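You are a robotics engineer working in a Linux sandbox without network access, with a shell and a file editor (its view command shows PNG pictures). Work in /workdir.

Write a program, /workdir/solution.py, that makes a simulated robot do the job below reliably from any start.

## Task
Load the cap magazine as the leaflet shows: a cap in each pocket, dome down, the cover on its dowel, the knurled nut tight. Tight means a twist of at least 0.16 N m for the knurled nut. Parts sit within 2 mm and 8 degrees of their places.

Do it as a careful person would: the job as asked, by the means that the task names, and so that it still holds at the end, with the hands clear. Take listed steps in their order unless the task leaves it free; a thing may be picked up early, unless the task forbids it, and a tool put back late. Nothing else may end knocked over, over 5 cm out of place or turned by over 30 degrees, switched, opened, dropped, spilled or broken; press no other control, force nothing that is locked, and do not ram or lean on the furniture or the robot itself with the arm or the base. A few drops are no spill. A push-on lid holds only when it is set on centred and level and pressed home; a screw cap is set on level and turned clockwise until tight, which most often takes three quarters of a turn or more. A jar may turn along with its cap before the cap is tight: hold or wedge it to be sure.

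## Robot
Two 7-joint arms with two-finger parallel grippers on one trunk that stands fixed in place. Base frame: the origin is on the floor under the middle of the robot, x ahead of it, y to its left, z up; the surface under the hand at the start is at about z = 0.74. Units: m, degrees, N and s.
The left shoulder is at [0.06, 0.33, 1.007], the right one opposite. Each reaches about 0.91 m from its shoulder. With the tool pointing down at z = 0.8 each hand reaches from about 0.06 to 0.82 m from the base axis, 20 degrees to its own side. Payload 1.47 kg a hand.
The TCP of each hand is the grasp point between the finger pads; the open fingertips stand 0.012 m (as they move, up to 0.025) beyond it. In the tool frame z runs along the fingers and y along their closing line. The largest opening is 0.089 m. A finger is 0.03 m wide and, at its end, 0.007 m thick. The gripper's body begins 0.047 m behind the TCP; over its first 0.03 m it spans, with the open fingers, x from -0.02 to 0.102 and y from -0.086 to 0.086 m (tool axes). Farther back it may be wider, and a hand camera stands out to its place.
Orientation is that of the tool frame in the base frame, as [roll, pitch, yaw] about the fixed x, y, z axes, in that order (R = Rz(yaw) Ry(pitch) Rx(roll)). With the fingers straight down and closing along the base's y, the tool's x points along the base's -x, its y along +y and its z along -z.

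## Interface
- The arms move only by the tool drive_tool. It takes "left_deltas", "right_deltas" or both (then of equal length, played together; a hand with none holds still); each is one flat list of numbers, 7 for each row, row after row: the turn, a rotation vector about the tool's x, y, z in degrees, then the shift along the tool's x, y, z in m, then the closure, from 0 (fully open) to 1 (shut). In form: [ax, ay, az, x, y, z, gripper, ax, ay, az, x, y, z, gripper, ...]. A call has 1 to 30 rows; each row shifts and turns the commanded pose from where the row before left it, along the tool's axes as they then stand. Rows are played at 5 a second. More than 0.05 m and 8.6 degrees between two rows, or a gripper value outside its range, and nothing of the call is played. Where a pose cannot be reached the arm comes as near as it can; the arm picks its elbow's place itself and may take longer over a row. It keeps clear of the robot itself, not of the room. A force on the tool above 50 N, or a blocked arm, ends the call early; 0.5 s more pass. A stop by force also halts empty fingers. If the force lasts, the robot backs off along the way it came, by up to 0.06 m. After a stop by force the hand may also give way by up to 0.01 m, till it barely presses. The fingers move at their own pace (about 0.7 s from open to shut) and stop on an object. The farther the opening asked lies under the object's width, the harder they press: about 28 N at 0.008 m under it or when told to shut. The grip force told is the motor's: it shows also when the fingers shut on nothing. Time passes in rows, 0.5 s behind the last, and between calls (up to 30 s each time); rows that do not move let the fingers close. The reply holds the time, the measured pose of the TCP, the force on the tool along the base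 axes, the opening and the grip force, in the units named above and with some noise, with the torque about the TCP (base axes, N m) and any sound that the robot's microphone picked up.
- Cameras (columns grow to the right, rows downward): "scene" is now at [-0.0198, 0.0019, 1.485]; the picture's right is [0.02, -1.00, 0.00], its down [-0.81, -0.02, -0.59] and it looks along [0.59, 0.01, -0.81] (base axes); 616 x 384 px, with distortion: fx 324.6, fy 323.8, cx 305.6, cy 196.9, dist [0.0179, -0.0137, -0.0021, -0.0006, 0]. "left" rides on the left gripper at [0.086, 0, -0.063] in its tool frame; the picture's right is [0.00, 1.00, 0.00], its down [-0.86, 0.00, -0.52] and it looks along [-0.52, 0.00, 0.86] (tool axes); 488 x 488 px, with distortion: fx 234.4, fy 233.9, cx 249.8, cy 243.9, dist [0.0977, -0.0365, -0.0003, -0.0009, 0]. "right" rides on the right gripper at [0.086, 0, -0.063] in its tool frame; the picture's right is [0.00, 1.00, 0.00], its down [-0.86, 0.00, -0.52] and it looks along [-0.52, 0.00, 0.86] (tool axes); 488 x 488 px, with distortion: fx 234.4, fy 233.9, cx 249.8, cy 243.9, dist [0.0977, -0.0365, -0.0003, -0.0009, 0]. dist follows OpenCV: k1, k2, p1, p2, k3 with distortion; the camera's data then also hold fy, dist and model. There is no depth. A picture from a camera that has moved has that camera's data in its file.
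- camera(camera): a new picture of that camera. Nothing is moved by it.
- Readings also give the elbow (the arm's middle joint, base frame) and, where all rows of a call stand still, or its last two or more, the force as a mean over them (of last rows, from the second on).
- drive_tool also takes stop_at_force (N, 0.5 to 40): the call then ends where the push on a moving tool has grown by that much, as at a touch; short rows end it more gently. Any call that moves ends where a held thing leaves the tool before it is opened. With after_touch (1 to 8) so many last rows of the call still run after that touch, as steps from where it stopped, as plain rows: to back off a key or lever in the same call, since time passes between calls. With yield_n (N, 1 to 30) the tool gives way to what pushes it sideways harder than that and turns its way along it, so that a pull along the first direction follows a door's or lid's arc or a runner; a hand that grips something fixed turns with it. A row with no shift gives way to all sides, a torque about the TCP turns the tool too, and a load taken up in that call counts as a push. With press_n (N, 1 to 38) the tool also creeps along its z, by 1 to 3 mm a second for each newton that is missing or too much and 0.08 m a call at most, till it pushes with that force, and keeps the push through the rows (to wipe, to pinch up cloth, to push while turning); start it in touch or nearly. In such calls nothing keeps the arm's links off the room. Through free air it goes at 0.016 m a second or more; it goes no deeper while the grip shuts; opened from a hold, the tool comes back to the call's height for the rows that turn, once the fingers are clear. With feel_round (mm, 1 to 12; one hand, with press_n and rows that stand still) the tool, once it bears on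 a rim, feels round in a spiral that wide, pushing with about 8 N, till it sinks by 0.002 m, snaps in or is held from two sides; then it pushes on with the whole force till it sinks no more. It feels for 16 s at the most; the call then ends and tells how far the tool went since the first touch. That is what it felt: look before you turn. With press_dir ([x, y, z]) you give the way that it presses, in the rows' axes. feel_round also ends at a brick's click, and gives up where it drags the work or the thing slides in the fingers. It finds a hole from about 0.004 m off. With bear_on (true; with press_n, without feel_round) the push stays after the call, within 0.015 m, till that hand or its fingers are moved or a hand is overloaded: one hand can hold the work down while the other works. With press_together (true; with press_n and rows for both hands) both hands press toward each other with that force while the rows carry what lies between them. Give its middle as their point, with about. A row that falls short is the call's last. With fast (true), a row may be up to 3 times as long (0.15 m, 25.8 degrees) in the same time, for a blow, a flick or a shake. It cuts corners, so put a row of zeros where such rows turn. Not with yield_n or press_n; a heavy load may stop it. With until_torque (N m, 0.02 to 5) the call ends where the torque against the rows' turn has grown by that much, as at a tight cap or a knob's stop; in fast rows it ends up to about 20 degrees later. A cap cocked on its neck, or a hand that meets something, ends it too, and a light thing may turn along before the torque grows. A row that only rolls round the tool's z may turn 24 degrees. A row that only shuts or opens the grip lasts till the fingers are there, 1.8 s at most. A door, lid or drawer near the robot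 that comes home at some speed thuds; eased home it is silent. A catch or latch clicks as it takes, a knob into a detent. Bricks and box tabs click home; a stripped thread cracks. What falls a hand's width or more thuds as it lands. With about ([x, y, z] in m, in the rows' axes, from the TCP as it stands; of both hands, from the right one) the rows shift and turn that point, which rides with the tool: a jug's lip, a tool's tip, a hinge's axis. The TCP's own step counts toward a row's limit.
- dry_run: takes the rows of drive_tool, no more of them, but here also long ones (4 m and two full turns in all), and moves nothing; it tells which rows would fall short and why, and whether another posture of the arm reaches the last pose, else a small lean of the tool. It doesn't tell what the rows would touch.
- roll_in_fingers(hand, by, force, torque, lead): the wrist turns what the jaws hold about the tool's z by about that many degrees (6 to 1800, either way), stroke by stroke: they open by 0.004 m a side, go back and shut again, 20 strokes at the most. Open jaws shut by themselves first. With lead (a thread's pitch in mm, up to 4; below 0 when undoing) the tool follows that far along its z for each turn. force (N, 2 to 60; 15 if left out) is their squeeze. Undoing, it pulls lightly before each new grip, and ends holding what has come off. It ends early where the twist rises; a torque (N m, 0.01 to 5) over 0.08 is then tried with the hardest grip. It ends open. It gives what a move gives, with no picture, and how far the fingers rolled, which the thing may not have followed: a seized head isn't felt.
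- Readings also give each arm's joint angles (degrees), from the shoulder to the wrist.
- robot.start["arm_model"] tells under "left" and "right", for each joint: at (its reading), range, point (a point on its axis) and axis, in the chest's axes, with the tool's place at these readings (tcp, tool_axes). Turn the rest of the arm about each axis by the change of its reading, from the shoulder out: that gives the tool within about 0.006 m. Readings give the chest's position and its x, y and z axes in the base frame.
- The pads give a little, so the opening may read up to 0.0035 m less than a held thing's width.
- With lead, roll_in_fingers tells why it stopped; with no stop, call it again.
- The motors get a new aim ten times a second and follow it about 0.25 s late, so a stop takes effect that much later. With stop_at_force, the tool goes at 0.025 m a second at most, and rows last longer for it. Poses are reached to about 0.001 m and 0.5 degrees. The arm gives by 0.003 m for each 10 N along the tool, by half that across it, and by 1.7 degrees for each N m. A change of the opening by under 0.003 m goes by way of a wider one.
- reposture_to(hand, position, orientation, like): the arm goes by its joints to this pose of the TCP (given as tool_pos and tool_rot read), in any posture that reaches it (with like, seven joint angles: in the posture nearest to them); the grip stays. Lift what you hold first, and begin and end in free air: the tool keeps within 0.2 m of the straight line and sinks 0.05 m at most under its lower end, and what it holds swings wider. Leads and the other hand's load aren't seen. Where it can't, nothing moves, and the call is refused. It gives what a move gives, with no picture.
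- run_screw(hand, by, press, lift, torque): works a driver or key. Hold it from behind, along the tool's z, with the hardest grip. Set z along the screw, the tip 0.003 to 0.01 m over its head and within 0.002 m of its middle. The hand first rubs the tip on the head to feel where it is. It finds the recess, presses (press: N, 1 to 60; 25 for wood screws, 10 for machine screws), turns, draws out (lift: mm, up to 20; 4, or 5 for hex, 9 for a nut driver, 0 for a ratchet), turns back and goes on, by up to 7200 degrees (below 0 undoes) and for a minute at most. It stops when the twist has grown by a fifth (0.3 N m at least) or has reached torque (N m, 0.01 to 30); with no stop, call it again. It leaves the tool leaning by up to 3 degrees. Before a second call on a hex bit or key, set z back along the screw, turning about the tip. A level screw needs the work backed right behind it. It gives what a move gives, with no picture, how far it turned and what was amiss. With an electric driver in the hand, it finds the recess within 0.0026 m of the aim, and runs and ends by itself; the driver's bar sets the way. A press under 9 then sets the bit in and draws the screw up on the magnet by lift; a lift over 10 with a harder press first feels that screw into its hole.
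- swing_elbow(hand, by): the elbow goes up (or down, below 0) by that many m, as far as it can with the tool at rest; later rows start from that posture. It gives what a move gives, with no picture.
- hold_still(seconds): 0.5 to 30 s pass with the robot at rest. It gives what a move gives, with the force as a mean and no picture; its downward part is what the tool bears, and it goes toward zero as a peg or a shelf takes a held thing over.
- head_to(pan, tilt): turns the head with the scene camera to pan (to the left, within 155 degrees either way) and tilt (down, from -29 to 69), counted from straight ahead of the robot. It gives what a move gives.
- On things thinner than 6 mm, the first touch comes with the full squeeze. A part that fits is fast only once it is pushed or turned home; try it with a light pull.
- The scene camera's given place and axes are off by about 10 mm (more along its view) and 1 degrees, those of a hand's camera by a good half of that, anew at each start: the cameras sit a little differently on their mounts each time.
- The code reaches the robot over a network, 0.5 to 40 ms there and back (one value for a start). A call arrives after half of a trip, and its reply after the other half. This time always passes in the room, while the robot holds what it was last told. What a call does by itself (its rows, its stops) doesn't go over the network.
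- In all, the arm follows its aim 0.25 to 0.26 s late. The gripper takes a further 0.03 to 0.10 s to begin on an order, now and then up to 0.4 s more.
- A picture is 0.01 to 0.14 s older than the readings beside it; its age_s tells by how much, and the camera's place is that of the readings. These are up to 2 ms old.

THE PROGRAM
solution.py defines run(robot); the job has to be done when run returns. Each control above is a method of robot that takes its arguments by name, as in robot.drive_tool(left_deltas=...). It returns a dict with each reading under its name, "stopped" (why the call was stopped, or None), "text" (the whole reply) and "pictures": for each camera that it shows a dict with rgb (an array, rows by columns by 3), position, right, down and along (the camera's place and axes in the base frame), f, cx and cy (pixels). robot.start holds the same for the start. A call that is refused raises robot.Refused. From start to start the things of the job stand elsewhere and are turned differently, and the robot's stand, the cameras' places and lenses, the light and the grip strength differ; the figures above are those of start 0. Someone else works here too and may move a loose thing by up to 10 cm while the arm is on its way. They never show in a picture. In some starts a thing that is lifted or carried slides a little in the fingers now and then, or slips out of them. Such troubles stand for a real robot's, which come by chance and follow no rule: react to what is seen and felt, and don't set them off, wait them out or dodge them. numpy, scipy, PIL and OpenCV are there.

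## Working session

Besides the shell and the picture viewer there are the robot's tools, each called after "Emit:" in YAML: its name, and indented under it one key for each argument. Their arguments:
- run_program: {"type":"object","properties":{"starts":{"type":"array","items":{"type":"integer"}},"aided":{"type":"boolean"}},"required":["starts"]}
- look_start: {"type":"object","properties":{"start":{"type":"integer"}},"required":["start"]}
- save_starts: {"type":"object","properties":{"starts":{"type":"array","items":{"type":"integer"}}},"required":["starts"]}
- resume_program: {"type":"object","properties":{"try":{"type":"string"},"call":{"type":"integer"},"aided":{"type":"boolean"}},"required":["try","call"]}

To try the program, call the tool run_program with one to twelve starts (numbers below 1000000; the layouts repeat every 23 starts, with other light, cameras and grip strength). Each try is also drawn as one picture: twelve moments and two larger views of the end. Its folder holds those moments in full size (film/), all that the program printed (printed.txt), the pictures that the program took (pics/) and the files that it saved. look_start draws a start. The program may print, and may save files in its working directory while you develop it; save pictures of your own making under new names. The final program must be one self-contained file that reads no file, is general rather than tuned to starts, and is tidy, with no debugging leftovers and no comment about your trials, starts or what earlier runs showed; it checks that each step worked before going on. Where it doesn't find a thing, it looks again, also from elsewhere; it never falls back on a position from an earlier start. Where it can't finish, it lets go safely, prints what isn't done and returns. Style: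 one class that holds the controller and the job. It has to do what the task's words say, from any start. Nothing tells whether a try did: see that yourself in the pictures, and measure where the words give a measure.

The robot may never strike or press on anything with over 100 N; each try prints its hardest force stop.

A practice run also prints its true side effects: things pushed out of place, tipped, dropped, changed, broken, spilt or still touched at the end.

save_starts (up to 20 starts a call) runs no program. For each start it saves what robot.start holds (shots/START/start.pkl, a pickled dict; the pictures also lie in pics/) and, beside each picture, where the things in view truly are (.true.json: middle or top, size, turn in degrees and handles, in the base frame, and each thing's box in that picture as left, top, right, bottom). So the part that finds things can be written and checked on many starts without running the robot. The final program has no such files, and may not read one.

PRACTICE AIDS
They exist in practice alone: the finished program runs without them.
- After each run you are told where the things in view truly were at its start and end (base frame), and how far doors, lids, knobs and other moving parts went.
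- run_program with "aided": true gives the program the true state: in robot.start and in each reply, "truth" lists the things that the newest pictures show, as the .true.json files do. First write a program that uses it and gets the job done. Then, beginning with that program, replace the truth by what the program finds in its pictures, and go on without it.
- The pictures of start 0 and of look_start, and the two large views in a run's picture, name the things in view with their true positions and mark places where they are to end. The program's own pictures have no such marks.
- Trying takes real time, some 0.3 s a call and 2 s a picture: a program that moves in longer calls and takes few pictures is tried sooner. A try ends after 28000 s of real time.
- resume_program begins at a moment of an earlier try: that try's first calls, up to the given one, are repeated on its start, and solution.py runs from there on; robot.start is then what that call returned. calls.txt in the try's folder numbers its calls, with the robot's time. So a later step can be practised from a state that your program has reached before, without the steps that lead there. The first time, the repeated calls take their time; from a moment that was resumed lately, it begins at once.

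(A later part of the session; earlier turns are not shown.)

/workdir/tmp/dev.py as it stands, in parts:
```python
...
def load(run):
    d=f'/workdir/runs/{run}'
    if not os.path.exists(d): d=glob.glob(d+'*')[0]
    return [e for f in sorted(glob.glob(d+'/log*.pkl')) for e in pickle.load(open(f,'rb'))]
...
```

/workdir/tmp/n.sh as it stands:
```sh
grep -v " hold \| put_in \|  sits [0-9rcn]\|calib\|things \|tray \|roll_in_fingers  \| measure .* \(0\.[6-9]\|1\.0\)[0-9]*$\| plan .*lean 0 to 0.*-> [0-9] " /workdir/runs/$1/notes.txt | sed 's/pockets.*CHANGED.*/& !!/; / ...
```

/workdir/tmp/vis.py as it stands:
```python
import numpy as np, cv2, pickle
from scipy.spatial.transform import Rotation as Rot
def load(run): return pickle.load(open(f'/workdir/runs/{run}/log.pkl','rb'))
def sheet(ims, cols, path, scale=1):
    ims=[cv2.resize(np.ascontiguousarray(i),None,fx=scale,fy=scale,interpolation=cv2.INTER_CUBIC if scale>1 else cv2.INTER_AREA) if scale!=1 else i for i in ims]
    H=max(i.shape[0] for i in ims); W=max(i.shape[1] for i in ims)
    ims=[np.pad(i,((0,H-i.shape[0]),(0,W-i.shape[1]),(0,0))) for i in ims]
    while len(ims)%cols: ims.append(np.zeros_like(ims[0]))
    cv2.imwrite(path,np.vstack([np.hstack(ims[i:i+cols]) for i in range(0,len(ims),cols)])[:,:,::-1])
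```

```bash
cd /workdir; for s in 7 11 16 20 22; do echo "== $s"; sed -n '/sits cover/,$p' runs/025_start$s/notes.txt | sed 's/; the commanded pose.*{/ {/; s/ at \[[^]]*\] span/ span/' | grep -v "plan nut.*-> nut\|PUT DOWN FAILED" | cut -c1-150 | awk '{k=$4" "$5" "$6; if (k!=p || $4=="reply") print; p=k}' | head -48; done
```

```text
== 7
496 115 739.0  sits cover [ 0.977  0.421  0.943 -6.923] 0.89
509 117 755.0 DROPPED ON PURPOSE nut [ 4.906 78.224 77.945]
511 117 757.1 PUT FAILED nut [ 4.906 78.424 -9.955] 0.0002
514 118 760.6 update new ['nut#16(579.7 -21.3 760.3 lean 0 to 0 turn 0 ?)'] missed []
522 122 773.4 orient nut#16(579.7 -21.6 760.6 lean 0 to 0 turn 4 ?) 0.87
534 125 793.6 hold nut [-0.228  0.019  0.728 12.794  0.013] 0.98 
540 125 798.7 put_in nut [-0.532 -0.244 -1.29 ] 0.0291
541 125 860.8 reply roll_in_fingers  {'fingers rolled': 1090.0, 'strokes': 7} 
542 125 920.2 reply roll_in_fingers  {'fingers rolled': 900.0, 'strokes': 6} 
543 125 985.3 reply roll_in_fingers  {'fingers rolled': 599.0, 'strokes': 7} 
544 125 1013.9 reply roll_in_fingers the twist at the wrist rose to the torque asked for {'fingers rolled': 237.0, 'strokes': 4} 
547 125 1020.1 FAKED LOOSE
548 126 1020.1  NOT SEATED nut [ 0.564 -0.183 -0.005  0.005] 1.0
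559 129 1027.9 orient nut#16(576.7 -100.2 828.2 lean 0 to 0 turn 114 ?) 0.72
559 129 1027.9  NOT SEATED nut [ 0.852 -0.167 -0.395  0.02 ] 1.0
561 129 1032.2 PICK FAILED nut#16(576.7 -100.2 828.2 lean 0 to 0 turn 114) 0.0889
594 131 1125.0 reply roll_in_fingers  {'fingers rolled': -851.0, 'strokes': 6} 
595 131 1200.8 reply roll_in_fingers  {'fingers rolled': -950.0, 'strokes': 6} 
596 131 1285.3 reply roll_in_fingers  {'fingers rolled': -713.0, 'strokes': 8} 
597 131 1349.0 reply roll_in_fingers  {'fingers rolled': -603.0, 'strokes': 7} 
598 131 1422.4 reply roll_in_fingers  {'fingers rolled': -991.0, 'strokes': 7} 
598 131 1422.4 UNSCREW False [ 1.188  0.528 17.113] 0.045
601 131 1426.4 PICK FAILED nut#16(576.2 -99.8 828.5 lean 0 to 0 turn 114 ?) 0.0487
605 132 1429.9 update new ['nut#17(587.0 -72.8 818.3 lean 0 to 0 turn 0 ?)'] missed []
612 134 1434.1 orient nut#16(560.4 -129.2 864.0 lean 90 to -21 turn 69 ?) 0.4
622 137 1442.2 orient nut#17(575.8 -97.7 836.2 lean 0 to 0 turn 26 ?) 0.71
622 137 1442.2  NOT SEATED nut [ 0.124  0.013 -1.164  0.013] 0.22
624 137 1446.4 PICK FAILED nut#17(575.8 -97.7 836.2 lean 0 to 0 turn 26) 0.0888
656 139 1540.0 reply roll_in_fingers it has come off its thread and is still held {'fingers rolled': -520.0, 'strokes': 7} 
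657 139 1540.8 UNSCREW True [ 2.12   1.    12.189] 0.0291
660 139 1545.1 PUT FAILED nut [ 2.253  0.909 33.889] 0.0291
667 139 1552.5 reply drive_tool stopped in row 9 (right hand): the force on the tool changed by as much as was asked {} 3
680 142 1562.1 orient nut#17(575.7 -97.7 835.3 lean 0 to 0 turn 26 ?) 0.76
680 142 1562.1  NOT SEATED nut [ 0.214 -0.513 -3.671  0.009] 0.15
684 142 1567.7 PICK FAILED nut#17(575.7 -97.7 835.3 lean 0 to 0 turn 26) 0.0886
696 144 1661.0 reply roll_in_fingers  {'fingers rolled': -891.0, 'strokes': 7} 
697 144 1728.0 reply roll_in_fingers  {'fingers rolled': -721.0, 'strokes': 6} 
698 144 1795.1 reply roll_in_fingers  {'fingers rolled': -721.0, 'strokes': 6} 
699 144 1857.7 reply roll_in_fingers  {'fingers rolled': -242.0, 'strokes': 5} 
700 144 1930.6 reply roll_in_fingers  {'fingers rolled': -334.0, 'strokes': 7} 
700 144 1930.6 UNSCREW False [ 0.004 -1.788 18.553] 0.0449
702 144 1934.0 PICK FAILED nut#17(573.7 -99.2 835.7 lean 0 to 0 turn 26 ?) 0.0487
710 147 1957.6 orient nut#17(574.9 -100.2 838.1 lean 0 to 0 turn 23 ?) 0.76
710 147 1957.6  NOT SEATED nut [ 0.249 -0.174  8.06  -9.354] 1.0
722 149 2042.8 reply roll_in_fingers it turns too hard, or the strokes slip, at about 0.34 N m {'fingers rolled': -413.0, 'strokes': 8} 
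723 149 2083.9 reply roll_in_fingers it has come off its thread and is still held {'fingers rolled': -531.0, 'strokes': 6} 
724 149 2084.6 UNSCREW True [ 0.926 -0.082 16.541] 0.0295
727 150 2092.6 hold nut [ -0.169  -0.399  -3.514 -12.128   0.025] 0.94 adopted
== 11
564 134 852.7  sits cover [ 0.371  0.549  1.344 -4.509] 0.94
580 136 877.7 DROPPED ON PURPOSE nut [  3.622  32.808 100.497]
582 136 879.7 PUT FAILED nut [ 3.62  32.606 12.797] 0.0
587 138 885.4 SEARCH nut
593 141 894.2 update new ['nut#19(623.1 -16.2 818.7 lean 0 to 0 turn 0 ?)'] missed []
599 144 907.8 orient nut#19(622.8 -17.7 818.3 lean 0 to 0 turn -9 ?) 0.75
607 146 929.4 measure 1 nut#19(623.0 -16.0 818.2 lean 0 to 0 turn -9) 0.54
613 147 937.6 hold nut [  0.009  -0.333  -0.065 -22.331   0.001] 0.91 
619 147 942.5 put_in nut [0.538 0.42  0.647] 0.0292
620 147 1004.0 reply roll_in_fingers  {'fingers rolled': 1070.0, 'strokes': 7} 
621 147 1063.5 reply roll_in_fingers  {'fingers rolled': 900.0, 'strokes': 6} 
622 147 1094.9 reply roll_in_fingers the twist at the wrist rose to the torque asked for {'fingers rolled': 183.0, 'strokes': 4} 
625 147 1099.2 FAKED LOOSE
626 148 1099.2  NOT SEATED nut [-0.901 -0.115 -0.882  0.021] 1.0
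633 151 1110.4 orient nut#19(625.5 -49.9 830.3 lean 0 to 0 turn -86 ?) 0.69
633 151 1110.4  NOT SEATED nut [0.032 0.031 0.185 0.039] 0.95
647 153 1198.3 reply roll_in_fingers  {'fingers rolled': -891.0, 'strokes': 7} 
648 153 1275.0 reply roll_in_fingers  {'fingers rolled': -900.0, 'strokes': 6} 
649 153 1345.0 reply roll_in_fingers  {'fingers rolled': -599.0, 'strokes': 6} 
650 153 1406.5 reply roll_in_fingers it has come off its thread and is still held {'fingers rolled': -661.0, 'strokes': 8} 
651 153 1407.3 UNSCREW True [ 0.686 -0.474 14.456] 0.0294
654 154 1415.2 hold nut [-0.09  -0.098 -1.187 -4.237  0.023] 0.98 
660 154 1420.0 put_in nut [-0.355  0.09   0.752] 0.0294
661 154 1481.5 reply roll_in_fingers  {'fingers rolled': 1070.0, 'strokes': 7} 
662 154 1550.2 reply roll_in_fingers  {'fingers rolled': 1080.0, 'strokes': 7} 
663 154 1570.0 reply roll_in_fingers the twist at the wrist rose to the torque asked for {'fingers rolled': 1.0, 'strokes': 2} 
667 155 1574.3  sits nut [-0.809 -0.316 -0.573  0.01 ] 1.0
== 16
643 133 928.8  sits cover [ 0.49  -0.306  0.964  9.324] 0.77
657 135 946.6 DROPPED ON PURPOSE nut [  8.001 113.571  59.893]
659 135 948.7 PUT FAILED nut [  8.101 113.671 -28.007] 0.0
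662 136 952.2 update new ['nut#18(554.2 130.3 760.0 lean 0 to 0 turn 0 ?)'] missed []
670 140 965.8 orient nut#18(556.0 129.4 758.3 lean 180 to 0 turn -107 ?) 0.72
670 140 965.8 plan nut#18(556.0 129.4 758.3 lean 180 to 0 turn -107) left [ 90. -25.  65.] span 0.03 play 0.012 -> bench [0.52 0.2 ] cost 4.3 cpu 0.3
672 141 974.7 measure 1 nut#18(556.0 129.0 758.4 lean 180 to 0 turn -107) 0.61
675 142 977.6 measure 1 nut#18(556.2 127.9 758.7 lean 180 to 0 turn -105) 0.54
675 142 977.6 measure 2 nut#18(556.0 128.9 759.1 lean 180 to 0 turn -105) 0.49
694 142 1003.2 put_down nut#18(516.9 190.4 755.0 lean 90 to -106 turn -16)
694 142 1003.2 plan nut#18(516.9 190.4 755.0 lean 90 to -106 turn -16) left [-106.  -25.   65.] span 0.03 play 0.012 -> bench [0.52 0.2 ] cost 2.3 cpu
697 143 1008.4 measure 1 nut#18(514.1 193.2 754.8 lean 90 to -106 turn -16) 0.83
700 144 1011.3 measure 2 nut#18(514.1 193.9 754.4 lean 90 to -105 turn -15) 0.85
714 145 1027.5 update new ['nut#19(537.9 263.7 750.0 lean 0 to 0 turn 0 ?)'] missed []
722 149 1039.6 orient nut#19(537.9 263.0 748.0 lean 180 to 0 turn -111 ?) 0.94
722 149 1039.6 plan nut#19(537.9 263.0 748.0 lean 180 to 0 turn -111) left [-15. -25.  65.] span 0.03 play 0.012 -> bench [0.56 0.28] cost 3.1 cpu 0.2
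724 150 1045.0 measure 1 nut#19(537.7 263.3 748.0 lean 180 to 0 turn -113) 0.85
727 151 1047.9 measure 1 nut#19(537.3 263.7 747.8 lean 180 to 0 turn -114) 0.79
727 151 1047.9 measure 2 nut#19(537.3 263.5 747.8 lean 180 to 0 turn -114) 0.79
736 151 1058.9 reply drive_tool stopped in row 13 (left hand): the held thing left the tool {} 
739 152 1063.4 update new ['nut#20(640.4 170.9 750.0 lean 0 to 0 turn 0 ?)'] missed []
747 156 1076.2 orient nut#20(637.3 174.6 755.0 lean 90 to -20 turn 70 ?) 0.82
747 156 1076.2 plan nut#20(637.3 174.6 755.0 lean 90 to -20 turn 70) left [70.  0.  0.] span 0.018 play 0.012 -> bench [0.64 0.2 ] cost 1.2 cpu 0.2
749 157 1084.3 measure 1 nut#20(637.7 174.3 755.0 lean 90 to -17 turn 73) 0.83
752 158 1087.2 measure 1 nut#20(637.4 173.2 755.0 lean 90 to -16 turn 74) 0.65
752 158 1087.2 measure 2 nut#20(637.6 174.2 755.1 lean 90 to -16 turn 74) 0.71
771 158 1109.4 put_down nut#20(631.8 195.2 755.0 lean 90 to -148 turn -58)
771 158 1109.4 plan nut#20(631.8 195.2 755.0 lean 90 to -148 turn -58) left [-148.  -25.   65.] span 0.03 play 0.012 -> bench [0.6 0.2] cost 2.6 cpu 0
774 159 1114.5 measure 1 nut#20(630.0 198.8 754.8 lean 90 to -148 turn -58) 0.83
777 160 1117.4 measure 1 nut#20(630.1 199.2 754.5 lean 90 to -147 turn -57) 0.88
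777 160 1117.4 measure 2 nut#20(630.4 199.3 754.2 lean 90 to -148 turn -58) 0.84
792 160 1135.7 reply drive_tool stopped in row 4 (left hand): the force on the tool changed by as much as was asked {} 3
794 160 1138.3 put_down nut#20(599.5 199.3 750.0 lean 0 to 0 turn -63)
812 163 1160.0 hold nut [-0.763 -0.41   0.23  10.693 -0.284] 0.69 
818 163 1165.0 put_in nut [ 1.226 -0.213 -0.434] 0.0301
819 163 1227.6 reply roll_in_fingers  {'fingers rolled': 1040.0, 'strokes': 7} 
820 163 1288.6 reply roll_in_fingers  {'fingers rolled': 900.0, 'strokes': 6} 
821 163 1322.6 reply roll_in_fingers the twist at the wrist rose to the torque asked for {'fingers rolled': 233.0, 'strokes': 4} 
824 163 1327.0 FAKED LOOSE
825 164 1327.0  NOT SEATED nut [-0.761 -0.048 -0.747  0.017] 1.0
832 167 1338.9 orient nut#20(574.9 50.1 829.6 lean 0 to 0 turn -34 ?) 0.71
832 167 1338.9  NOT SEATED nut [ 0.218 -0.103 -0.035  0.054] 0.96
843 169 1427.7 reply roll_in_fingers  {'fingers rolled': -931.0, 'strokes': 7} 
844 169 1490.6 reply roll_in_fingers  {'fingers rolled': -720.0, 'strokes': 5} 
845 169 1550.5 reply roll_in_fingers it has come off its thread and is still held {'fingers rolled': -720.0, 'strokes': 5} 
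846 169 1551.2 UNSCREW True [ 1.043 -0.396 12.956] 0.0289
849 169 1555.3 PUT FAILED nut [-0.988 -0.159 33.156] 0.0289
856 169 1562.3 reply drive_tool stopped in row 8 (left hand): the force on the tool changed by as much as was asked {} 3
== 20
607 135 910.3  sits cover [ 0.713  0.793  1.379 -7.024] 0.92
607 135 910.3 plan nut#9(723.8 -49.9 750.3 lean 0 to 0 turn 0) right [30. 12. 12.] span 0.03 play 0.012 -> bench [0.48 0.08] cost 1.7 cpu 0.9
629 137 936.2 put_down nut#9(480.1 81.1 750.3 lean 0 to 0 turn 14)
644 139 953.5 DROPPED ON PURPOSE nut [  0.929  -0.171 107.099]
646 139 955.5 PUT FAILED nut [ 0.903 -0.125 19.099] 0.0002
651 141 961.5 SEARCH nut
678 151 1016.0 update new ['nut#18(603.1 -55.7 818.3 lean 0 to 0 turn 0 ?)'] missed []
682 152 1026.9 update new ['nut#19(547.0 -57.5 818.3 lean 0 to 0 turn 0 ?)'] missed []
684 153 1030.2 update new ['nut#20(567.5 -72.9 818.3 lean 0 to 0 turn 0 ?)'] missed []
686 154 1035.6 update new ['nut#21(552.7 -32.5 818.3 lean 0 to 0 turn 0 ?)'] missed []
686 154 1035.6 orient nut#18(600.4 -52.0 823.3 lean 143 to 155 turn -172 ?) 0.17
692 157 1049.4 orient nut#19(575.0 -50.0 837.7 lean 0 to 0 turn 19 ?) 0.71
692 157 1049.4  NOT SEATED nut [ 0.12  -0.005  7.713  1.146] 0.89
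698 160 1063.4 orient nut#20(567.8 -73.3 817.9 lean 0 to 0 turn 8 ?) 0.12
704 163 1077.4 orient nut#21(555.3 -38.4 822.8 lean 90 to 157 turn 67 ?) 0.16
704 163 1077.4  NOT SEATED nut [ 0.341 -0.107  7.787  3.697] 0.99
719 165 1150.6 reply roll_in_fingers it turns too hard, or the strokes slip, at about 0.47 N m {'fingers rolled': -248.0, 'strokes': 7} 
720 165 1216.5 reply roll_in_fingers  {'fingers rolled': -525.0, 'strokes': 8} 
721 165 1255.2 reply roll_in_fingers it has come off its thread and is still held {'fingers rolled': -342.0, 'strokes': 6} 
722 165 1255.9 UNSCREW True [-0.301 -0.267 17.222] 0.0296
725 165 1260.3 PUT FAILED nut [ 0.699  0.788 37.622] 0.0296
732 165 1267.5 reply drive_tool stopped in row 9 (right hand): the force on the tool changed by as much as was asked {} 3
745 168 1277.0 orient nut#19(575.8 -48.3 835.4 lean 0 to 0 turn -112 ?) 0.76
745 168 1277.0  NOT SEATED nut [-0.159 -0.186 -2.279  0.01 ] 0.16
747 168 1281.2 PICK FAILED nut#19(575.8 -48.3 835.4 lean 0 to 0 turn -112) 0.0886
781 170 1395.0 reply roll_in_fingers  {'fingers rolled': -871.0, 'strokes': 7} 
782 170 1467.2 reply roll_in_fingers  {'fingers rolled': -331.0, 'strokes': 7} 
783 170 1476.7 reply roll_in_fingers it has come off its thread and is still held {'fingers rolled': -220.0, 'strokes': 2} 
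784 170 1477.4 UNSCREW True [ 1.347  0.33  17.246] 0.0296
787 171 1485.1 hold nut [-0.321 -0.585 -3.361 -0.879  0.078] 0.9 adopted
793 171 1490.0 put_in nut [-0.441  0.236 -1.017] 0.0296
794 171 1551.6 reply roll_in_fingers  {'fingers rolled': 1080.0, 'strokes': 7} 
795 171 1628.5 reply roll_in_fingers the twist at the wrist rose to the torque asked for {'fingers rolled': 1031.0, 'strokes': 8} 
798 171 1634.0 FAKED LOOSE
799 172 1634.0  NOT SEATED nut [-0.091  0.457 -0.415 -0.004] 1.0
807 175 1654.0 orient nut#19(575.2 -50.3 829.9 lean 0 to 0 turn 131 ?) 0.72
807 175 1654.0  NOT SEATED nut [ 0.313 -0.14   0.282 -0.127] 0.96
821 177 1749.8 reply roll_in_fingers  {'fingers rolled': -911.0, 'strokes': 7} 
822 177 1825.0 reply roll_in_fingers  {'fingers rolled': -900.0, 'strokes': 6} 
823 177 1897.3 reply roll_in_fingers  {'fingers rolled': -639.0, 'strokes': 6} 
824 177 1962.3 reply roll_in_fingers  {'fingers rolled': -405.0, 'strokes': 8} 
825 177 1970.6 reply roll_in_fingers it has come off its thread and is still held {'fingers rolled': -160.0, 'strokes': 2} 
826 177 1971.3 UNSCREW True [-0.689  1.77  16.076] 0.0288
829 178 1979.2 hold nut [-0.58  -0.374 -1.563  9.853  0.156] 0.85 adopted
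832 178 1981.8 put_in nut [ 0.292 -0.53   0.516] 0.0288
833 178 2042.5 reply roll_in_fingers  {'fingers rolled': 1080.0, 'strokes': 7} 
834 178 2101.8 reply roll_in_fingers  {'fingers rolled': 900.0, 'strokes': 6} 
835 178 2134.1 reply roll_in_fingers the twist at the wrist rose to the torque asked for {'fingers rolled': 183.0, 'strokes': 4} 
== 22
840 207 1317.3  sits cover [  0.333   0.616   1.226 -17.829] 0.88
840 207 1317.3 plan nut#8(762.0 -24.6 750.5 lean 0 to 0 turn -0) right [30. 22. 22.] span 0.03 play 0.012 -> bench [0.48 0.12] cost 2.3 cpu 0.9
858 210 1337.5 update new ['nut#24(764.0 -21.4 750.5 lean 0 to 0 turn 0 ?)'] missed []
866 214 1350.5 orient nut#24(764.3 -21.4 750.5 lean 0 to 0 turn -2 ?) 0.89
866 214 1350.5 plan nut#24(764.3 -21.4 750.5 lean 0 to 0 turn -2) right [30. 22. 22.] span 0.03 play 0.012 -> bench [0.48 0.12] cost 2.3 cpu 0.8
885 216 1377.0 put_down nut#24(480.5 120.8 750.5 lean 0 to 0 turn -30)
902 218 1396.1 DROPPED ON PURPOSE nut [-24.206  43.184  89.358]
904 218 1398.1 PUT FAILED nut [-24.206  43.183   1.358] 0.0
909 220 1403.9 SEARCH nut
917 223 1423.0 update new ['nut#25(178.1 375.3 750.5 lean 0 to 0 turn 0 ?)'] missed []
926 226 1431.9 orient nut#25(175.1 378.3 743.5 lean 57 to 73 turn -1 ?) 0.84
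926 226 1431.9 plan nut#25(175.1 378.3 743.5 lean 57 to 73 turn -1) left [73.  0. 57.] span 0.03 play 0.012 -> bench [0.4  0.16] cost 1.1 cpu 0.2
928 227 1436.3 measure 1 nut#25(175.4 378.6 743.5 lean 57 to 76 turn 2) 0.97
931 227 1439.1 PICK FAILED nut#25(175.4 378.6 743.5 lean 57 to 76 turn 2) 0.042
931 227 1439.1 plan nut#25(175.4 378.6 743.5 lean 57 to 76 turn 2) left [ 76. -25.  32.] span 0.03 play 0.012 -> bench [0.48 0.08] cost 3.1 cpu 0.2
934 228 1442.3 measure 1 nut#25(175.1 379.0 743.5 lean 57 to 75 turn 2) 0.92
937 229 1445.1 measure 1 nut#25(174.5 379.6 743.5 lean 57 to 66 turn -8) 0.9
937 229 1445.1 measure 2 nut#25(175.1 379.0 743.4 lean 57 to 74 turn -0) 0.9
945 229 1452.4 reply drive_tool stopped in row 1 (left hand): the held thing left the tool {} 
947 229 1455.0 PICK FAILED nut#25(174.5 379.6 743.5 lean 57 to 66 turn -8 ?) 0.0415
949 229 1458.2 reply drive_tool  {'heard': 'thud'} 
957 232 1463.4 orient nut#25(190.1 381.9 757.1 lean 105 to 0 turn -102 ?) 0.24
957 232 1463.4 SEARCH nut
```

```bash
cd /workdir; sed -n '558,575p' runs/025_start2/calls.txt | cut -c1-220; cd tmp; python3 - <<'E'
from dev import *
L=load('025_start2')
for i in range(128,147):
    st=pickle.loads(L[i]['state']); c=L[i]['cam']; print(i,L[i]['stack'],c,st['now'][c+'_joint angles'],st['now'][c+'_tool_rot'])
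import pickle
s=pickle.load(open('/workdir/shots/0/start.pkl','rb'))
print([j['range'] for j in s['arm_model']['left']['joints']] if 'joints' in s['arm_model']['left'] else s['arm_model']['left'])
E
```

```text
558 944.6 s drive_tool
559 1016.6 s roll_in_fingers
560 1091.7 s roll_in_fingers
561 1123.0 s roll_in_fingers
562 1123.7 s drive_tool
563 1125.5 s drive_tool
564 1128.0 s drive_tool
565 1129.5 s drive_tool
566 1130.5 s drive_tool
567 1131.2 s drive_tool
568 1132.1 s drive_tool
569 1132.8 s drive_tool
570 1133.7 s drive_tool
571 1134.4 s drive_tool
572 1136.6 s drive_tool
573 1137.5 s drive_tool
574 1139.2 s drive_tool
575 1140.3 s drive_tool
128 ['transfer', 'put_in', 'check_hold'] left [-15.1, 41.7, 57.0, 93.9, -37.7, 65.5, 22.9] [179.9, -0.2, -28.7]
129 ['advance', 'load', 'transfer'] left [7.8, 28.5, 24.8, 95.4, -13.0, 58.6, -60.8] [-179.7, -0.6, -97.5]
130 ['advance', 'inspect', 'look_at'] left [17.2, 25.3, 13.6, 94.0, -6.3, 61.3, 4.5] [179.8, -0.1, -28.0]
131 ['advance', 'inspect', 'look_at'] left [26.3, 25.5, 2.7, 92.8, -1.3, 61.8, 70.7] [-179.9, 0.1, 41.3]
132 ['advance', 'inspect', 'look_at'] left [8.6, 26.9, 24.3, 93.5, -12.4, 62.1, -62.0] [-179.8, 0.2, -98.4]
133 ['transfer', 'pick', 'approach'] left [17.0, 24.4, 14.0, 90.1, -5.9, 66.2, 1.9] [179.6, 0.0, -30.3]
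134 ['transfer', 'pick', 'approach'] left [17.5, 27.7, 13.3, 95.2, -7.3, 58.1, 3.3] [-179.9, 0.2, -29.9]
135 ['advance', 'inspect', 'look_at'] left [79.5, 88.0, -107.9, 90.0, 88.3, 107.0, 175.5] [-179.7, 0.9, -173.6]
136 ['advance', 'inspect', 'look_at'] left [79.5, 88.0, -107.9, 90.0, 88.3, 107.0, 175.5] [-179.7, 0.9, -173.6]
137 ['advance', 'inspect', 'look_at'] left [79.5, 88.0, -107.9, 90.0, 88.3, 107.0, 175.5] [-179.7, 0.9, -173.6]
138 ['transfer', 'pick', 'approach'] right [18.7, 38.9, 27.7, 70.0, -17.5, 75.2, 15.8] [180.0, 0.0, 29.8]
139 ['transfer', 'pick', 'approach'] right [16.6, 40.9, 28.7, 77.4, -19.9, 66.7, 17.0] [180.0, 0.1, 30.2]
140 ['advance', 'inspect', 'look_at'] left [8.4, 26.3, 24.9, 93.4, -12.3, 63.1, 8.0] [-179.8, 0.1, -28.6]
141 ['advance', 'inspect', 'look_at'] left [18.0, 25.5, 13.1, 92.7, -6.2, 62.5, 74.0] [180.0, 0.1, 41.3]
142 ['advance', 'inspect', 'look_at'] left [-0.4, 29.0, 36.8, 93.4, -18.8, 63.8, -58.1] [-179.9, -0.1, -99.4]
143 ['transfer', 'pick', 'approach'] right [18.5, 38.5, 27.6, 70.2, -17.2, 75.2, -14.8] [-179.9, -0.1, 60.0]
144 ['transfer', 'pick', 'approach'] right [18.3, 40.5, 26.6, 76.7, -18.3, 67.0, -13.6] [-179.9, -0.1, 60.0]
145 ['transfer', 'put_in', 'check_hold'] right [24.9, 39.5, 16.5, 77.8, -11.8, 64.5, 6.4] [179.8, 0.1, 36.5]
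146 ['advance', 'load', 'transfer'] right [29.3, 37.1, 10.3, 78.9, -7.3, 63.7, 15.3] [179.8, -0.9, 25.2]
{'at': [27.3, -6.35, 1.95, 111.67, 0.22, 74.68, -150.8], 'range': [[-175.0, 175.0], [-116.0, 118.0], [-175.0, 175.0], [-3.0, 181.0], [-175.0, 175.0], [-95.0, 178.0], [-175.0, 175.0]], 'point': [[0.06, 0.33, 0.0], [0.06, 0.33, 0.0], [0.0312, 0.3449, 0.2912], [0.0767, 0.3194, 0.297], [0.3829, 0.1481, 0.2812], [0.3829, 0.1481, 0.2812], [0.4493, 0.1111, 0.1842]], 'axis': [[0.0, 0.0, -1.0], [0.4586, 0.8886, 0.0], [0.0983, -0.0507, -0.9939], [0.4883, 0.8727, 0.0038], [-0.8421, 0.4701, 0.2643], [0.4874, 0.8732, 0.0], [0.0, -0.0001, 1.0]], 'slides': [False, False, False, False, False, False, False], 'tcp': [0.4493, 0.1111, 0.0344], 'tool_axes': [[-1.0, -0.0004, 0.0], [-0.0004, 1.0, 0.0001], [0.0, 0.0001, -1.0]]}
```

```bash
cd /workdir; s=16; sed -n '/UNSCREW True/,$p' runs/025_start$s/notes.txt | sed 's/; the commanded pose.*{/ {/; s/ at \[[^]]*\] span/ span/' | grep -v "PUT DOWN FAILED" | cut -c1-160 | head -50; cd tmp;  python3 - <<'E'
from dev import *
for run,rng in (('025_start7',range(124,131)),('025_start16',list(range(167,180))+list(range(290,299)))):
  L=load(run)
  for i in rng:
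    st=pickle.loads(L[i]['state']); c=L[i]['cam']; print(i,L[i]['stack'],c,st['now'][c+'_joint angles'],st['now'][c+'_tool_rot'],st['now'][c+'_tool_pos'])
E
```

```text
846 169 1551.2 UNSCREW True [ 1.043 -0.396 12.956] 0.0289
849 169 1555.3 PUT FAILED nut [-0.988 -0.159 33.156] 0.0289
856 169 1562.3 reply drive_tool stopped in row 8 (left hand): the force on the tool changed by as much as was asked {} 3
862 170 1567.7 update new ['nut#21(529.9 76.5 818.0 lean 0 to 0 turn 0 ?)'] missed []
869 172 1571.7 orient nut#20(563.0 49.4 833.7 lean 164 to -0 turn -30 ?) 0.89
869 172 1571.7  NOT SEATED nut [-0.072  0.182 -0.563 -0.002] 0.07
879 175 1579.5 orient nut#21(531.8 77.3 815.6 lean 180 to 0 turn 124 ?) 0.9
879 175 1579.5 plan nut#21(531.8 77.3 815.6 lean 180 to 0 turn 124) right [150. -25.  65.] span 0.03 play 0.012 -> bench [0.4  0.08] cost 4.5 cpu 0.4
885 176 1596.0 measure 1 nut#21(531.1 77.2 815.6 lean 180 to 0 turn 123) 0.69
888 177 1598.9 measure 1 nut#21(529.1 78.1 815.6 lean 180 to 0 turn 126) 0.58
888 177 1598.9 measure 2 nut#21(531.2 77.1 815.4 lean 180 to 0 turn 124) 0.65
899 179 1613.1 update new ['nut#22(529.8 76.7 818.0 lean 0 to 0 turn 0 ?)'] missed []
907 182 1632.8 orient nut#22(530.6 76.9 815.6 lean 180 to 0 turn -85 ?) 0.87
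907 182 1632.8 plan nut#22(530.6 76.9 815.6 lean 180 to 0 turn -85) right [150. -25.  65.] span 0.03 play 0.012 -> bench [0.4  0.08] cost 4.5 cpu 0.5
912 183 1648.7 measure 1 nut#22(530.1 77.5 815.6 lean 180 to 0 turn -83) 0.71
915 184 1651.6 measure 1 nut#22(529.5 77.5 815.5 lean 180 to 0 turn -83) 0.67
915 184 1651.6 measure 2 nut#22(530.1 77.3 815.2 lean 180 to 0 turn -86) 0.69
929 184 1672.5 reply drive_tool stopped in row 5 (right hand): the force on the tool changed by as much as was asked {} 3
931 184 1675.1 put_down nut#22(408.2 72.5 755.0 lean 90 to -40 turn 50)
931 184 1675.1 plan nut#22(408.2 72.5 755.0 lean 90 to -40 turn 50) right [-40. -25.  65.] span 0.03 play 0.012 -> bench [0.4  0.08] cost 2.4 cpu 0.2
934 185 1680.4 measure 1 nut#22(407.9 71.5 754.9 lean 90 to -40 turn 50) 0.88
937 186 1683.3 measure 1 nut#22(407.4 72.1 754.7 lean 90 to -40 turn 50) 0.94
937 186 1683.3 measure 2 nut#22(407.6 71.8 754.7 lean 90 to -40 turn 50) 0.9
951 186 1701.0 put_down nut#22(399.8 80.4 750.0 lean 0 to 0 turn 16)
951 186 1701.0 plan nut#22(399.8 80.4 750.0 lean 0 to 0 turn 16) right [45.  0.  0.] span 0.03 play 0.012 -> bench [0.4  0.08] cost 0.8 cpu 1.1
968 188 1724.0 put_down nut#22(400.3 80.0 750.0 lean 0 to 0 turn 21)
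968 188 1724.0 plan nut#22(400.3 80.0 750.0 lean 0 to 0 turn 21) right [45.  0. -0.] span 0.03 play 0.012 -> bench [0.4  0.08] cost 0.8 cpu 1.0
984 190 1742.3 reply drive_tool stopped in row 4 (right hand): the force on the tool changed by as much as was asked {} 3
986 190 1745.0 put_down nut#22(400.1 81.4 750.0 lean 0 to 0 turn 26)
986 190 1745.0 plan nut#22(400.1 81.4 750.0 lean 0 to 0 turn 26) right [45.  0. -0.] span 0.03 play 0.012 -> bench [0.4  0.08] cost 0.8 cpu 1.0
1007 192 1767.2 put_down nut#22(401.1 81.0 750.0 lean 0 to 0 turn 31)
1007 192 1767.2 plan nut#22(401.1 81.0 750.0 lean 0 to 0 turn 31) right [45.  0. -0.] span 0.03 play 0.012 -> bench [0.4  0.08] cost 0.8 cpu 1.1
1027 194 1789.0 put_down nut#22(399.9 80.9 750.0 lean 0 to 0 turn 36)
1027 194 1789.0 plan nut#22(399.9 80.9 750.0 lean 0 to 0 turn 36) right [45.  0. -0.] span 0.03 play 0.012 -> bench [0.4  0.08] cost 0.8 cpu 1.0
1043 196 1808.1 put_down nut#22(401.6 80.8 750.0 lean 0 to 0 turn 42)
1043 196 1808.1 plan nut#22(401.6 80.8 750.0 lean 0 to 0 turn 42) right [45.  0.  0.] span 0.03 play 0.012 -> bench [0.4  0.08] cost 0.8 cpu 1.1
1064 198 1830.8 put_down nut#22(400.2 77.9 750.0 lean 0 to 0 turn 47)
1064 198 1830.8 plan nut#22(400.2 77.9 750.0 lean 0 to 0 turn 47) right [45.  0.  0.] span 0.03 play 0.012 -> bench [0.4  0.08] cost 0.8 cpu 1.1
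1087 200 1854.7 put_down nut#22(400.0 78.4 750.0 lean 0 to 0 turn 52)
1087 200 1854.7 plan nut#22(400.0 78.4 750.0 lean 0 to 0 turn 52) right [45.  0.  0.] span 0.03 play 0.012 -> bench [0.4  0.08] cost 0.8 cpu 1.1
1113 202 1880.7 put_down nut#22(400.1 80.5 750.0 lean 0 to 0 turn 57)
1113 202 1880.7 plan nut#22(400.1 80.5 750.0 lean 0 to 0 turn 57) right [45.  0.  0.] span 0.03 play 0.012 -> bench [0.4  0.08] cost 0.8 cpu 1.3
1139 204 1906.8 put_down nut#22(400.8 78.9 750.0 lean 0 to 0 turn 63)
1139 204 1906.8 plan nut#22(400.8 78.9 750.0 lean 0 to 0 turn 63) right [45.  0.  0.] span 0.03 play 0.012 -> bench [0.4  0.08] cost 0.8 cpu 1.4
1161 206 1930.3 put_down nut#22(398.7 80.3 750.0 lean 0 to 0 turn 68)
1161 206 1930.3 plan nut#22(398.7 80.3 750.0 lean 0 to 0 turn 68) right [45.  0.  0.] span 0.03 play 0.012 -> bench [0.4  0.08] cost 0.8 cpu 1.2
1180 208 1950.4 reply drive_tool stopped in row 4 (right hand): the force on the tool changed by as much as was asked {} 3
1182 208 1953.0 put_down nut#22(400.2 79.8 750.0 lean 0 to 0 turn 73)
1182 208 1953.0 plan nut#22(400.2 79.8 750.0 lean 0 to 0 turn 73) right [45.  0. -0.] span 0.03 play 0.012 -> bench [0.4  0.08] cost 0.8 cpu 1.1
1203 210 1974.4 reply drive_tool stopped in row 4 (right hand): the force on the tool changed by as much as was asked {} 3
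124 ['transfer', 'put_in', 'check_hold'] right [17.1, 23.2, 8.0, 102.4, -3.9, 54.5, 2.5] [-180.0, -0.2, 24.2] [0.5747, -0.1002, 0.8739]
125 ['advance', 'load', 'transfer'] right [78.6, 88.6, -107.1, 95.1, 86.4, 106.6, 175.0] [-179.3, 0.2, 167.7] [0.5747, -0.1005, 0.8865]
126 ['advance', 'inspect', 'look_at'] right [78.7, 88.6, -107.1, 95.0, 86.4, 106.6, 175.1] [-179.3, 0.2, 167.7] [0.5745, -0.0995, 0.8866]
127 ['advance', 'inspect', 'look_at'] right [78.7, 88.6, -107.1, 95.0, 86.4, 106.6, 175.1] [-179.3, 0.2, 167.7] [0.5745, -0.0995, 0.8866]
128 ['advance', 'inspect', 'look_at'] right [78.7, 88.6, -107.1, 95.0, 86.4, 106.6, 175.1] [-179.3, 0.2, 167.7] [0.5745, -0.0995, 0.8866]
129 ['transfer', 'pick', 'approach'] right [75.7, 84.4, -110.8, 90.3, 83.9, 110.7, 163.2] [180.0, 0.0, -180.0] [0.578, -0.1012, 0.9363]
130 ['transfer', 'pick', 'approach'] right [78.6, 89.8, -106.5, 95.5, 88.1, 106.5, 162.8] [180.0, 0.0, -180.0] [0.5758, -0.0983, 0.8753]
167 ['transfer', 'pick', 'approach'] left [-101.2, -49.1, 104.9, 87.0, 47.6, 81.2, -44.0] [179.8, 0.4, -45.0] [0.574, 0.0498, 0.9378]
168 ['transfer', 'pick', 'approach'] left [-100.8, -52.6, 108.2, 92.0, 51.3, 74.5, -46.1] [-179.9, 0.2, -44.9] [0.5743, 0.0498, 0.8792]
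169 ['advance', 'inspect', 'look_at'] left [-101.0, -87.9, 71.5, 89.4, 88.3, 108.6, 175.3] [-179.7, -0.1, -173.8] [0.572, 0.0521, 0.8984]
170 ['advance', 'inspect', 'look_at'] left [-101.0, -87.9, 71.5, 89.4, 88.3, 108.6, 175.3] [-179.7, -0.1, -173.8] [0.572, 0.0521, 0.8984]
171 ['advance', 'inspect', 'look_at'] left [-101.0, -87.9, 71.5, 89.4, 88.3, 108.6, 175.2] [-179.7, -0.1, -173.8] [0.572, 0.0521, 0.8984]
172 ['advance', 'inspect', 'look_at'] left [-101.0, -87.9, 71.5, 89.4, 88.3, 108.6, 175.3] [-179.7, -0.1, -173.8] [0.572, 0.0521, 0.8984]
173 ['advance', 'inspect', 'look_at'] left [-101.0, -87.9, 71.5, 89.4, 88.3, 108.6, 175.3] [-179.7, -0.1, -173.8] [0.572, 0.0521, 0.8984]
174 ['advance', 'inspect', 'look_at'] left [-101.0, -87.9, 71.5, 89.4, 88.3, 108.6, 175.2] [-179.7, -0.1, -173.8] [0.572, 0.0521, 0.8984]
175 ['transfer', 'pick', 'approach'] right [25.9, 31.3, 32.9, 88.4, -44.9, 69.1, -77.1] [-180.0, 25.0, 149.9] [0.5123, 0.0902, 0.9294]
176 ['transfer', 'pick', 'approach'] right [25.5, 35.3, 30.4, 92.2, -48.6, 62.3, -73.4] [-180.0, 25.0, 149.9] [0.5218, 0.082, 0.868]
177 ['advance', 'put_aside', 'look_at'] right [16.1, 9.9, 25.3, 126.7, -12.8, 14.4, 9.7] [-179.9, -30.2, 41.7] [0.4923, 0.0581, 0.921]
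178 ['advance', 'put_aside', 'look_at'] right [15.8, 10.7, 24.7, 125.5, -13.3, 15.4, 9.5] [179.7, -29.8, 41.4] [0.5018, 0.0534, 0.9215]
179 ['advance', 'inspect', 'look_at'] left [4.6, 17.6, 26.2, 108.6, -9.5, 55.6, 6.5] [-179.8, -0.3, -28.6] [0.5294, 0.0757, 0.897]
290 ['transfer', 'pick', 'approach'] left [4.1, 9.5, 39.1, 140.0, -11.3, 33.0, 6.9] [-179.8, -0.1, -45.4] [0.3591, 0.0421, 0.7973]
291 ['transfer', 'pick', 'approach'] left [3.1, -1.2, 40.7, 137.6, 1.1, 43.0, -1.9] [180.0, -0.4, -45.0] [0.3608, 0.0413, 0.8584]
292 ['transfer', 'pick', 'approach'] left [4.7, 9.4, 38.7, 139.5, -10.8, 33.8, 7.1] [-179.9, 0.3, -45.0] [0.3588, 0.0411, 0.7991]
293 ['transfer', 'pick', 'approach'] left [3.6, -1.0, 40.3, 137.3, 1.3, 43.3, -1.9] [179.8, -0.2, -44.9] [0.36, 0.0402, 0.859]
294 ['transfer', 'pick', 'approach'] left [5.3, 9.3, 38.3, 139.4, -10.4, 33.9, 6.7] [-180.0, 0.2, -45.2] [0.3583, 0.0396, 0.7997]
295 ['transfer', 'pick', 'approach'] left [1.1, -1.3, 42.5, 137.5, 1.6, 43.6, -2.5] [179.8, 0.1, -45.0] [0.3599, 0.0431, 0.8586]
296 ['transfer', 'pick', 'approach'] left [3.4, 9.7, 40.3, 139.4, -11.6, 33.7, 7.9] [-179.9, 0.0, -45.0] [0.3585, 0.0387, 0.7993]
297 ['transfer', 'pick', 'approach'] left [1.9, -1.6, 42.1, 137.5, 1.7, 43.6, -2.5] [179.9, -0.2, -45.2] [0.3584, 0.0409, 0.8604]
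298 ['transfer', 'pick', 'approach'] left [0.6, 10.2, 42.7, 139.4, -12.1, 33.8, 7.8] [179.8, 0.1, -45.1] [0.3592, 0.0401, 0.7989]
```

```bash
cd /workdir; sh tmp/n.sh 025_start22 150 | sed '/^840 /,$d' | head -110
```

```text
50 23 88.1 plan rotor#1(438.3 -32.8 752.5 lean 0 to 0 turn 76) left [0. 0. 0.] span 0.028 play 0.012 -> rotor [ 0.575 -0.05 ] cost 1.0 cpu 0.4
64 25 111.8 DROPPED ON PURPOSE rotor [-121.625   15.219   60.807]
66 25 113.8 PUT FAILED rotor [-121.425   15.019   26.807] 0.0
69 26 117.7 update new ['rotor#12(455.9 -33.9 752.5 lean 0 to 0 turn 0 ?)'] missed []
77 30 129.7 orient rotor#12(454.7 -33.9 752.5 lean 0 to 0 turn -0 ?) 0.83
77 30 129.7 plan rotor#12(454.7 -33.9 752.5 lean 0 to 0 turn -0) left [-45.   0.  -0.] span 0.028 play 0.012 -> rotor [ 0.575 -0.05 ] cost 0.9 cpu 0.4
104 36 173.6 pockets
117 38 189.9 DROPPED ON PURPOSE cap [ 34.906 -15.524  92.422]
119 38 191.8 PUT FAILED 6 [19.742 20.733 55.878] 0.0002
122 39 194.8 update new ['cap#13(607.5 -62.0 800.5 lean 0 to 0 turn 0 ?)'] missed []
130 43 207.8 orient cap#13(609.1 -63.3 792.4 lean 22 to 145 turn -44 ?) 0.78
130 43 207.8  NOT SEATED 7 [-0.463  0.148 -7.409  0.001] 0.26
134 45 219.8 pockets
134 45 219.8 plan cap#13(609.1 -63.3 792.4 lean 22 to 145 turn -44) right [-35.  12. -10.] span 0.016 play 0.012 -> 6 [ 0.59  -0.086] cost 7.5 cpu 0.1
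139 47 224.8 measure 1 cap#13(609.2 -64.1 792.3 lean 22 to 117 turn -72) 0.46
139 47 224.8 PICK FAILED cap#13(609.2 -64.1 792.3 lean 22 to 117 turn -72) 0.0284
144 49 235.6 pockets
144 49 235.6 plan cap#13(609.2 -64.1 792.3 lean 22 to 117 turn -72) right [-63. -12.  56.] span 0.016 play 0.012 -> bench [0.44 0.  ] cost 6.1 cpu 0.1
149 51 241.5 measure 1 cap#13(609.7 -64.0 792.2 lean 22 to 120 turn -70) 0.38
149 51 241.5 PICK FAILED cap#13(609.2 -64.1 792.3 lean 22 to 117 turn -72 ?) 0.0276
156 54 255.3 orient cap#13(609.1 -63.3 792.7 lean 23 to 142 turn -56 ?) 0.73
156 54 255.3  NOT SEATED 7 [-1.178  0.886 -4.774 -0.004] 0.23
160 56 267.4 pockets
172 58 283.1 reply drive_tool stopped in row 10 (right hand): the held thing left the tool {} 
172 58 283.1 PUT FAILED 1 [ 40.099 -44.975  58.314] 0.0
175 59 286.8 update new ['cap#14(688.8 -88.2 752.5 lean 0 to 0 turn 0 ?)'] missed []
183 63 301.2 orient cap#14(689.1 -88.8 748.5 lean 90 to 117 turn 27 ?) 0.98
187 65 313.6 pockets
201 67 331.6 DROPPED ON PURPOSE cap [86.982 45.193 74.71 ]
203 67 333.4 PUT FAILED 6 [71.919 81.45  38.11 ] 0.0
206 68 336.8 update new ['cap#15(734.2 37.9 752.5 lean 0 to 0 turn 0 ?)'] missed []
214 72 351.2 orient cap#15(734.1 37.4 748.5 lean 90 to 57 turn -33 ?) 1.0
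218 74 363.2 pockets
252 80 402.3 reply drive_tool stopped in row 10 (right hand): the held thing left the tool {} 
252 80 402.3 PUT FAILED 1 [-1.541  0.981 35.691] 0.0
255 81 406.4 update new ['cap#16(571.3 -145.6 752.5 lean 0 to 0 turn 0 ?)'] missed []
263 85 419.7 orient cap#16(571.4 -146.2 748.5 lean 90 to -144 turn 126 ?) 0.92
267 87 431.4 pockets
269 88 435.6 update new ['cap#17(456.3 -382.2 752.5 lean 0 to 0 turn 0 ?)'] missed []
272 89 438.5 measure 1 cap#7(385.5 -279.3 752.5 lean 0 to 0 turn 0) 0.0
272 89 438.5 PICK FAILED cap#7(385.0 -279.3 752.5 lean 0 to 0 turn 0 ?) 0.0278
275 90 441.1 update new ['cap#18(328.2 -345.5 752.5 lean 0 to 0 turn 0 ?)'] missed []
279 92 449.4 orient cap#7(385.0 -279.3 751.5 lean 180 to 0 turn 180 ?) 0.0
281 93 452.2 update new [] missed ['cap#10(455.3 -392.1 752.5 lean 0 to 0 turn 0 ?)']
285 95 460.7 orient cap#17(455.8 -385.9 752.5 lean 0 to 0 turn 13 ?) 0.93
291 98 474.7 orient cap#10(455.5 -385.9 752.5 lean 0 to 0 turn -21 ?) 0.97
297 101 488.5 orient cap#18(331.0 -343.7 752.5 lean 0 to 0 turn -25 ?) 0.97
301 103 501.3 pockets
314 105 518.9 reply drive_tool stopped in row 13 (right hand): the held thing left the tool {} 
314 105 518.9 PUT FAILED 1 [ 35.049 -87.137  24.452] 0.0
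317 106 522.8 update new ['cap#19(642.2 -210.5 752.5 lean 0 to 0 turn 0 ?)'] missed []
325 110 537.2 orient cap#19(642.3 -211.7 748.5 lean 90 to -157 turn 113 ?) 0.99
329 112 549.5 pockets
370 120 601.2 plan cap#14(689.1 -88.8 748.5 lean 90 to 117 turn 27) right [-63.   0.  -0.] span 0.016 play 0.012 -> bench [ 0.44 -0.08] cost 3.8 cpu 0
383 122 620.1 reply drive_tool stopped in row 5 (right hand): the held thing left the tool {} 25
386 123 625.2 update new ['cap#20(690.7 -93.5 752.5 lean 0 to 0 turn 0 ?)'] missed []
394 127 637.8 orient cap#20(690.1 -93.7 748.5 lean 90 to 119 turn 29 ?) 0.98
398 129 650.2 pockets 0:+ z0.7 m0.95 | 1:+ z0.3 m0.86 | 2:- z-8.9 m0.59 | 3:- z-8.8 m0.57 | 4:- z-4.3 m0.26 | 5:- z-9.3 m0.53 | 6:+ z0.8 m0.95 | 7:+CH
398 129 650.2 plan cap#15(734.1 37.4 748.5 lean 90 to 57 turn -33) left [-33.  12.  12.] span 0.023 play 0.012 -> bench [0.6  0.12] cost 2.3 cpu 0.2
403 130 665.5 update new [] missed ['nut#8(761.9 -24.1 750.5 lean 0 to 0 turn 0 ?)']
423 131 686.9 put_down cap#15(605.2 130.0 748.5 lean 90 to 69 turn -21)
430 134 700.2 orient nut#8(762.0 -24.6 750.5 lean 0 to 0 turn -0 ?) 1.0
430 134 700.2 plan cap#15(605.2 130.0 748.5 lean 90 to 69 turn -21) left [ 69. -25.  65.] span 0.016 play 0.012 -> bench [0.6  0.12] cost 3.1 cpu 0.1
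449 136 732.6 put_down cap#15(600.1 119.9 752.5 lean 0 to 0 turn -143)
472 140 759.7 plan cap#16(571.4 -146.2 748.5 lean 90 to -144 turn 126) right [-84.   0.   0.] span 0.026 play 0.012 -> bench [ 0.44 -0.16] cost 4.7 cp
493 142 796.2 put_down cap#16(444.5 -170.3 748.5 lean 90 to -66 turn -156)
493 142 796.2 plan cap#16(444.5 -170.3 748.5 lean 90 to -66 turn -156) right [-66. -25.  65.] span 0.016 play 0.012 -> bench [ 0.44 -0.16] cost 3.0 cp
496 143 801.7 PICK FAILED cap#16(444.2 -168.8 748.4 lean 90 to -38 turn -128) 0.0886
500 145 812.2 pockets
500 145 812.2 plan cap#16(444.2 -168.8 748.4 lean 90 to -38 turn -128) right [-38. -25.  65.] span 0.016 play 0.012 -> bench [ 0.44 -0.16] cost 3.1 cp
520 147 836.1 put_down cap#16(440.5 -159.5 752.5 lean 0 to 0 turn -179)
543 151 863.1 plan cap#19(642.3 -211.7 748.5 lean 90 to -157 turn 113) right [23.  0.  0.] span 0.016 play 0.012 -> bench [ 0.44 -0.2 ] cost 1.1 cpu 0
566 153 888.9 put_down cap#19(428.0 -203.4 748.5 lean 90 to -161 turn 109)
566 153 888.9 plan cap#19(428.0 -203.4 748.5 lean 90 to -161 turn 109) left [-161.  -25.   65.] span 0.016 play 0.012 -> bench [ 0.4  -0.12] cost 3.6 
582 155 919.0 reply drive_tool stopped in row 2 (left hand): the held thing left the tool {} 
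582 155 919.0 PUT DOWN FAILED cap#19(428.2 -199.0 748.2 lean 90 to -162 turn 108)
585 156 924.2 update new ['cap#21(424.3 -135.3 752.5 lean 0 to 0 turn 0 ?)'] missed []
596 160 947.5 orient cap#21(423.3 -135.1 748.5 lean 90 to 6 turn 96 ?) 0.98
600 162 959.3 pockets
600 162 959.3 plan cap#20(690.1 -93.7 748.5 lean 90 to 119 turn 29) right [119. -25.  65.] span 0.016 play 0.012 -> bench [ 0.44 -0.04] cost 7.0 cpu 0
607 164 970.9 reply drive_tool stopped in row 4 (right hand): the force on the tool changed by as much as was asked {} 5
609 164 972.9 PICK FAILED cap#20(690.6 -95.0 748.3 lean 90 to 118 turn 28 ?) 0.0285
616 167 988.2 orient cap#20(690.3 -93.6 748.5 lean 90 to 119 turn 29 ?) 0.97
620 169 1000.4 pockets
620 169 1000.4 plan cap#20(690.3 -93.6 748.5 lean 90 to 119 turn 29) left [119. -25.  65.] span 0.016 play 0.012 -> bench [0.56 0.08] cost 7.4 cpu 0.1
637 171 1025.6 reply drive_tool stopped in row 4 (left hand): the force on the tool changed by as much as was asked {} 25
639 171 1033.0 reply drive_tool stopped in row 1 (left hand): the held thing left the tool {} 
639 171 1033.0 PUT DOWN FAILED cap#20(690.8 -95.1 748.2 lean 90 to 119 turn 29)
642 172 1037.3 update new ['cap#22(653.8 106.4 752.5 lean 0 to 0 turn 0 ?)'] missed []
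650 176 1051.7 orient cap#22(653.3 106.8 748.5 lean 90 to -33 turn 57 ?) 0.99
656 178 1070.4 pockets
656 178 1070.4 plan cap#21(423.3 -135.1 748.5 lean 90 to 6 turn 96) right [  6. -25.  65.] span 0.016 play 0.012 -> bench [ 0.44 -0.12] cost 6.0 cpu 0
674 180 1092.9 reply drive_tool stopped in row 4 (right hand): the force on the tool changed by as much as was asked {} 3
676 180 1095.5 put_down cap#21(440.3 -121.2 752.5 lean 0 to 0 turn -17)
700 184 1122.4 plan cap#22(653.3 106.8 748.5 lean 90 to -33 turn 57) left [-33.   0.  -0.] span 0.016 play 0.012 -> bench [0.6  0.12] cost 1.3 cpu 0.1
723 186 1152.9 reply drive_tool stopped in row 4 (left hand): the force on the tool changed by as much as was asked {} 3
725 186 1155.5 put_down cap#22(605.9 109.0 748.5 lean 90 to -66 turn 24)
725 186 1155.5 plan cap#22(605.9 109.0 748.5 lean 90 to -66 turn 24) left [-66. -25.  65.] span 0.016 play 0.012 -> bench [0.6  0.12] cost 3.5 cpu 0.2
747 188 1180.7 put_down cap#22(600.7 120.1 752.5 lean 0 to 0 turn -86)
780 194 1227.7 pockets
780 194 1227.7 plan cover#11(481.5 326.6 750.5 lean 0 to 0 turn -3) left [-15.   0.   0.] span 0.034 play 0.012 -> cover [ 0.575 -0.05 ] cost 1.3 cpu 
799 196 1254.5 DROPPED ON PURPOSE cover [-28.306 112.945  66.218]
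801 196 1256.5 PUT FAILED cover [-28.253 113.033   2.72 ] 0.0002
804 197 1260.1 update new ['cover#23(543.6 69.8 750.5 lean 0 to 0 turn 4 ?)'] missed []
812 201 1275.3 orient cover#23(543.5 68.7 758.6 lean 10 to 77 turn 5 ?) 0.91
818 203 1291.6 pockets
818 203 1291.6 plan cover#23(543.5 68.7 758.6 lean 10 to 77 turn 5) right [77.  0. 10.] span 0.034 play 0.012 -> cover [ 0.575 -0.05 ] cost 1.2 cpu 0.
```

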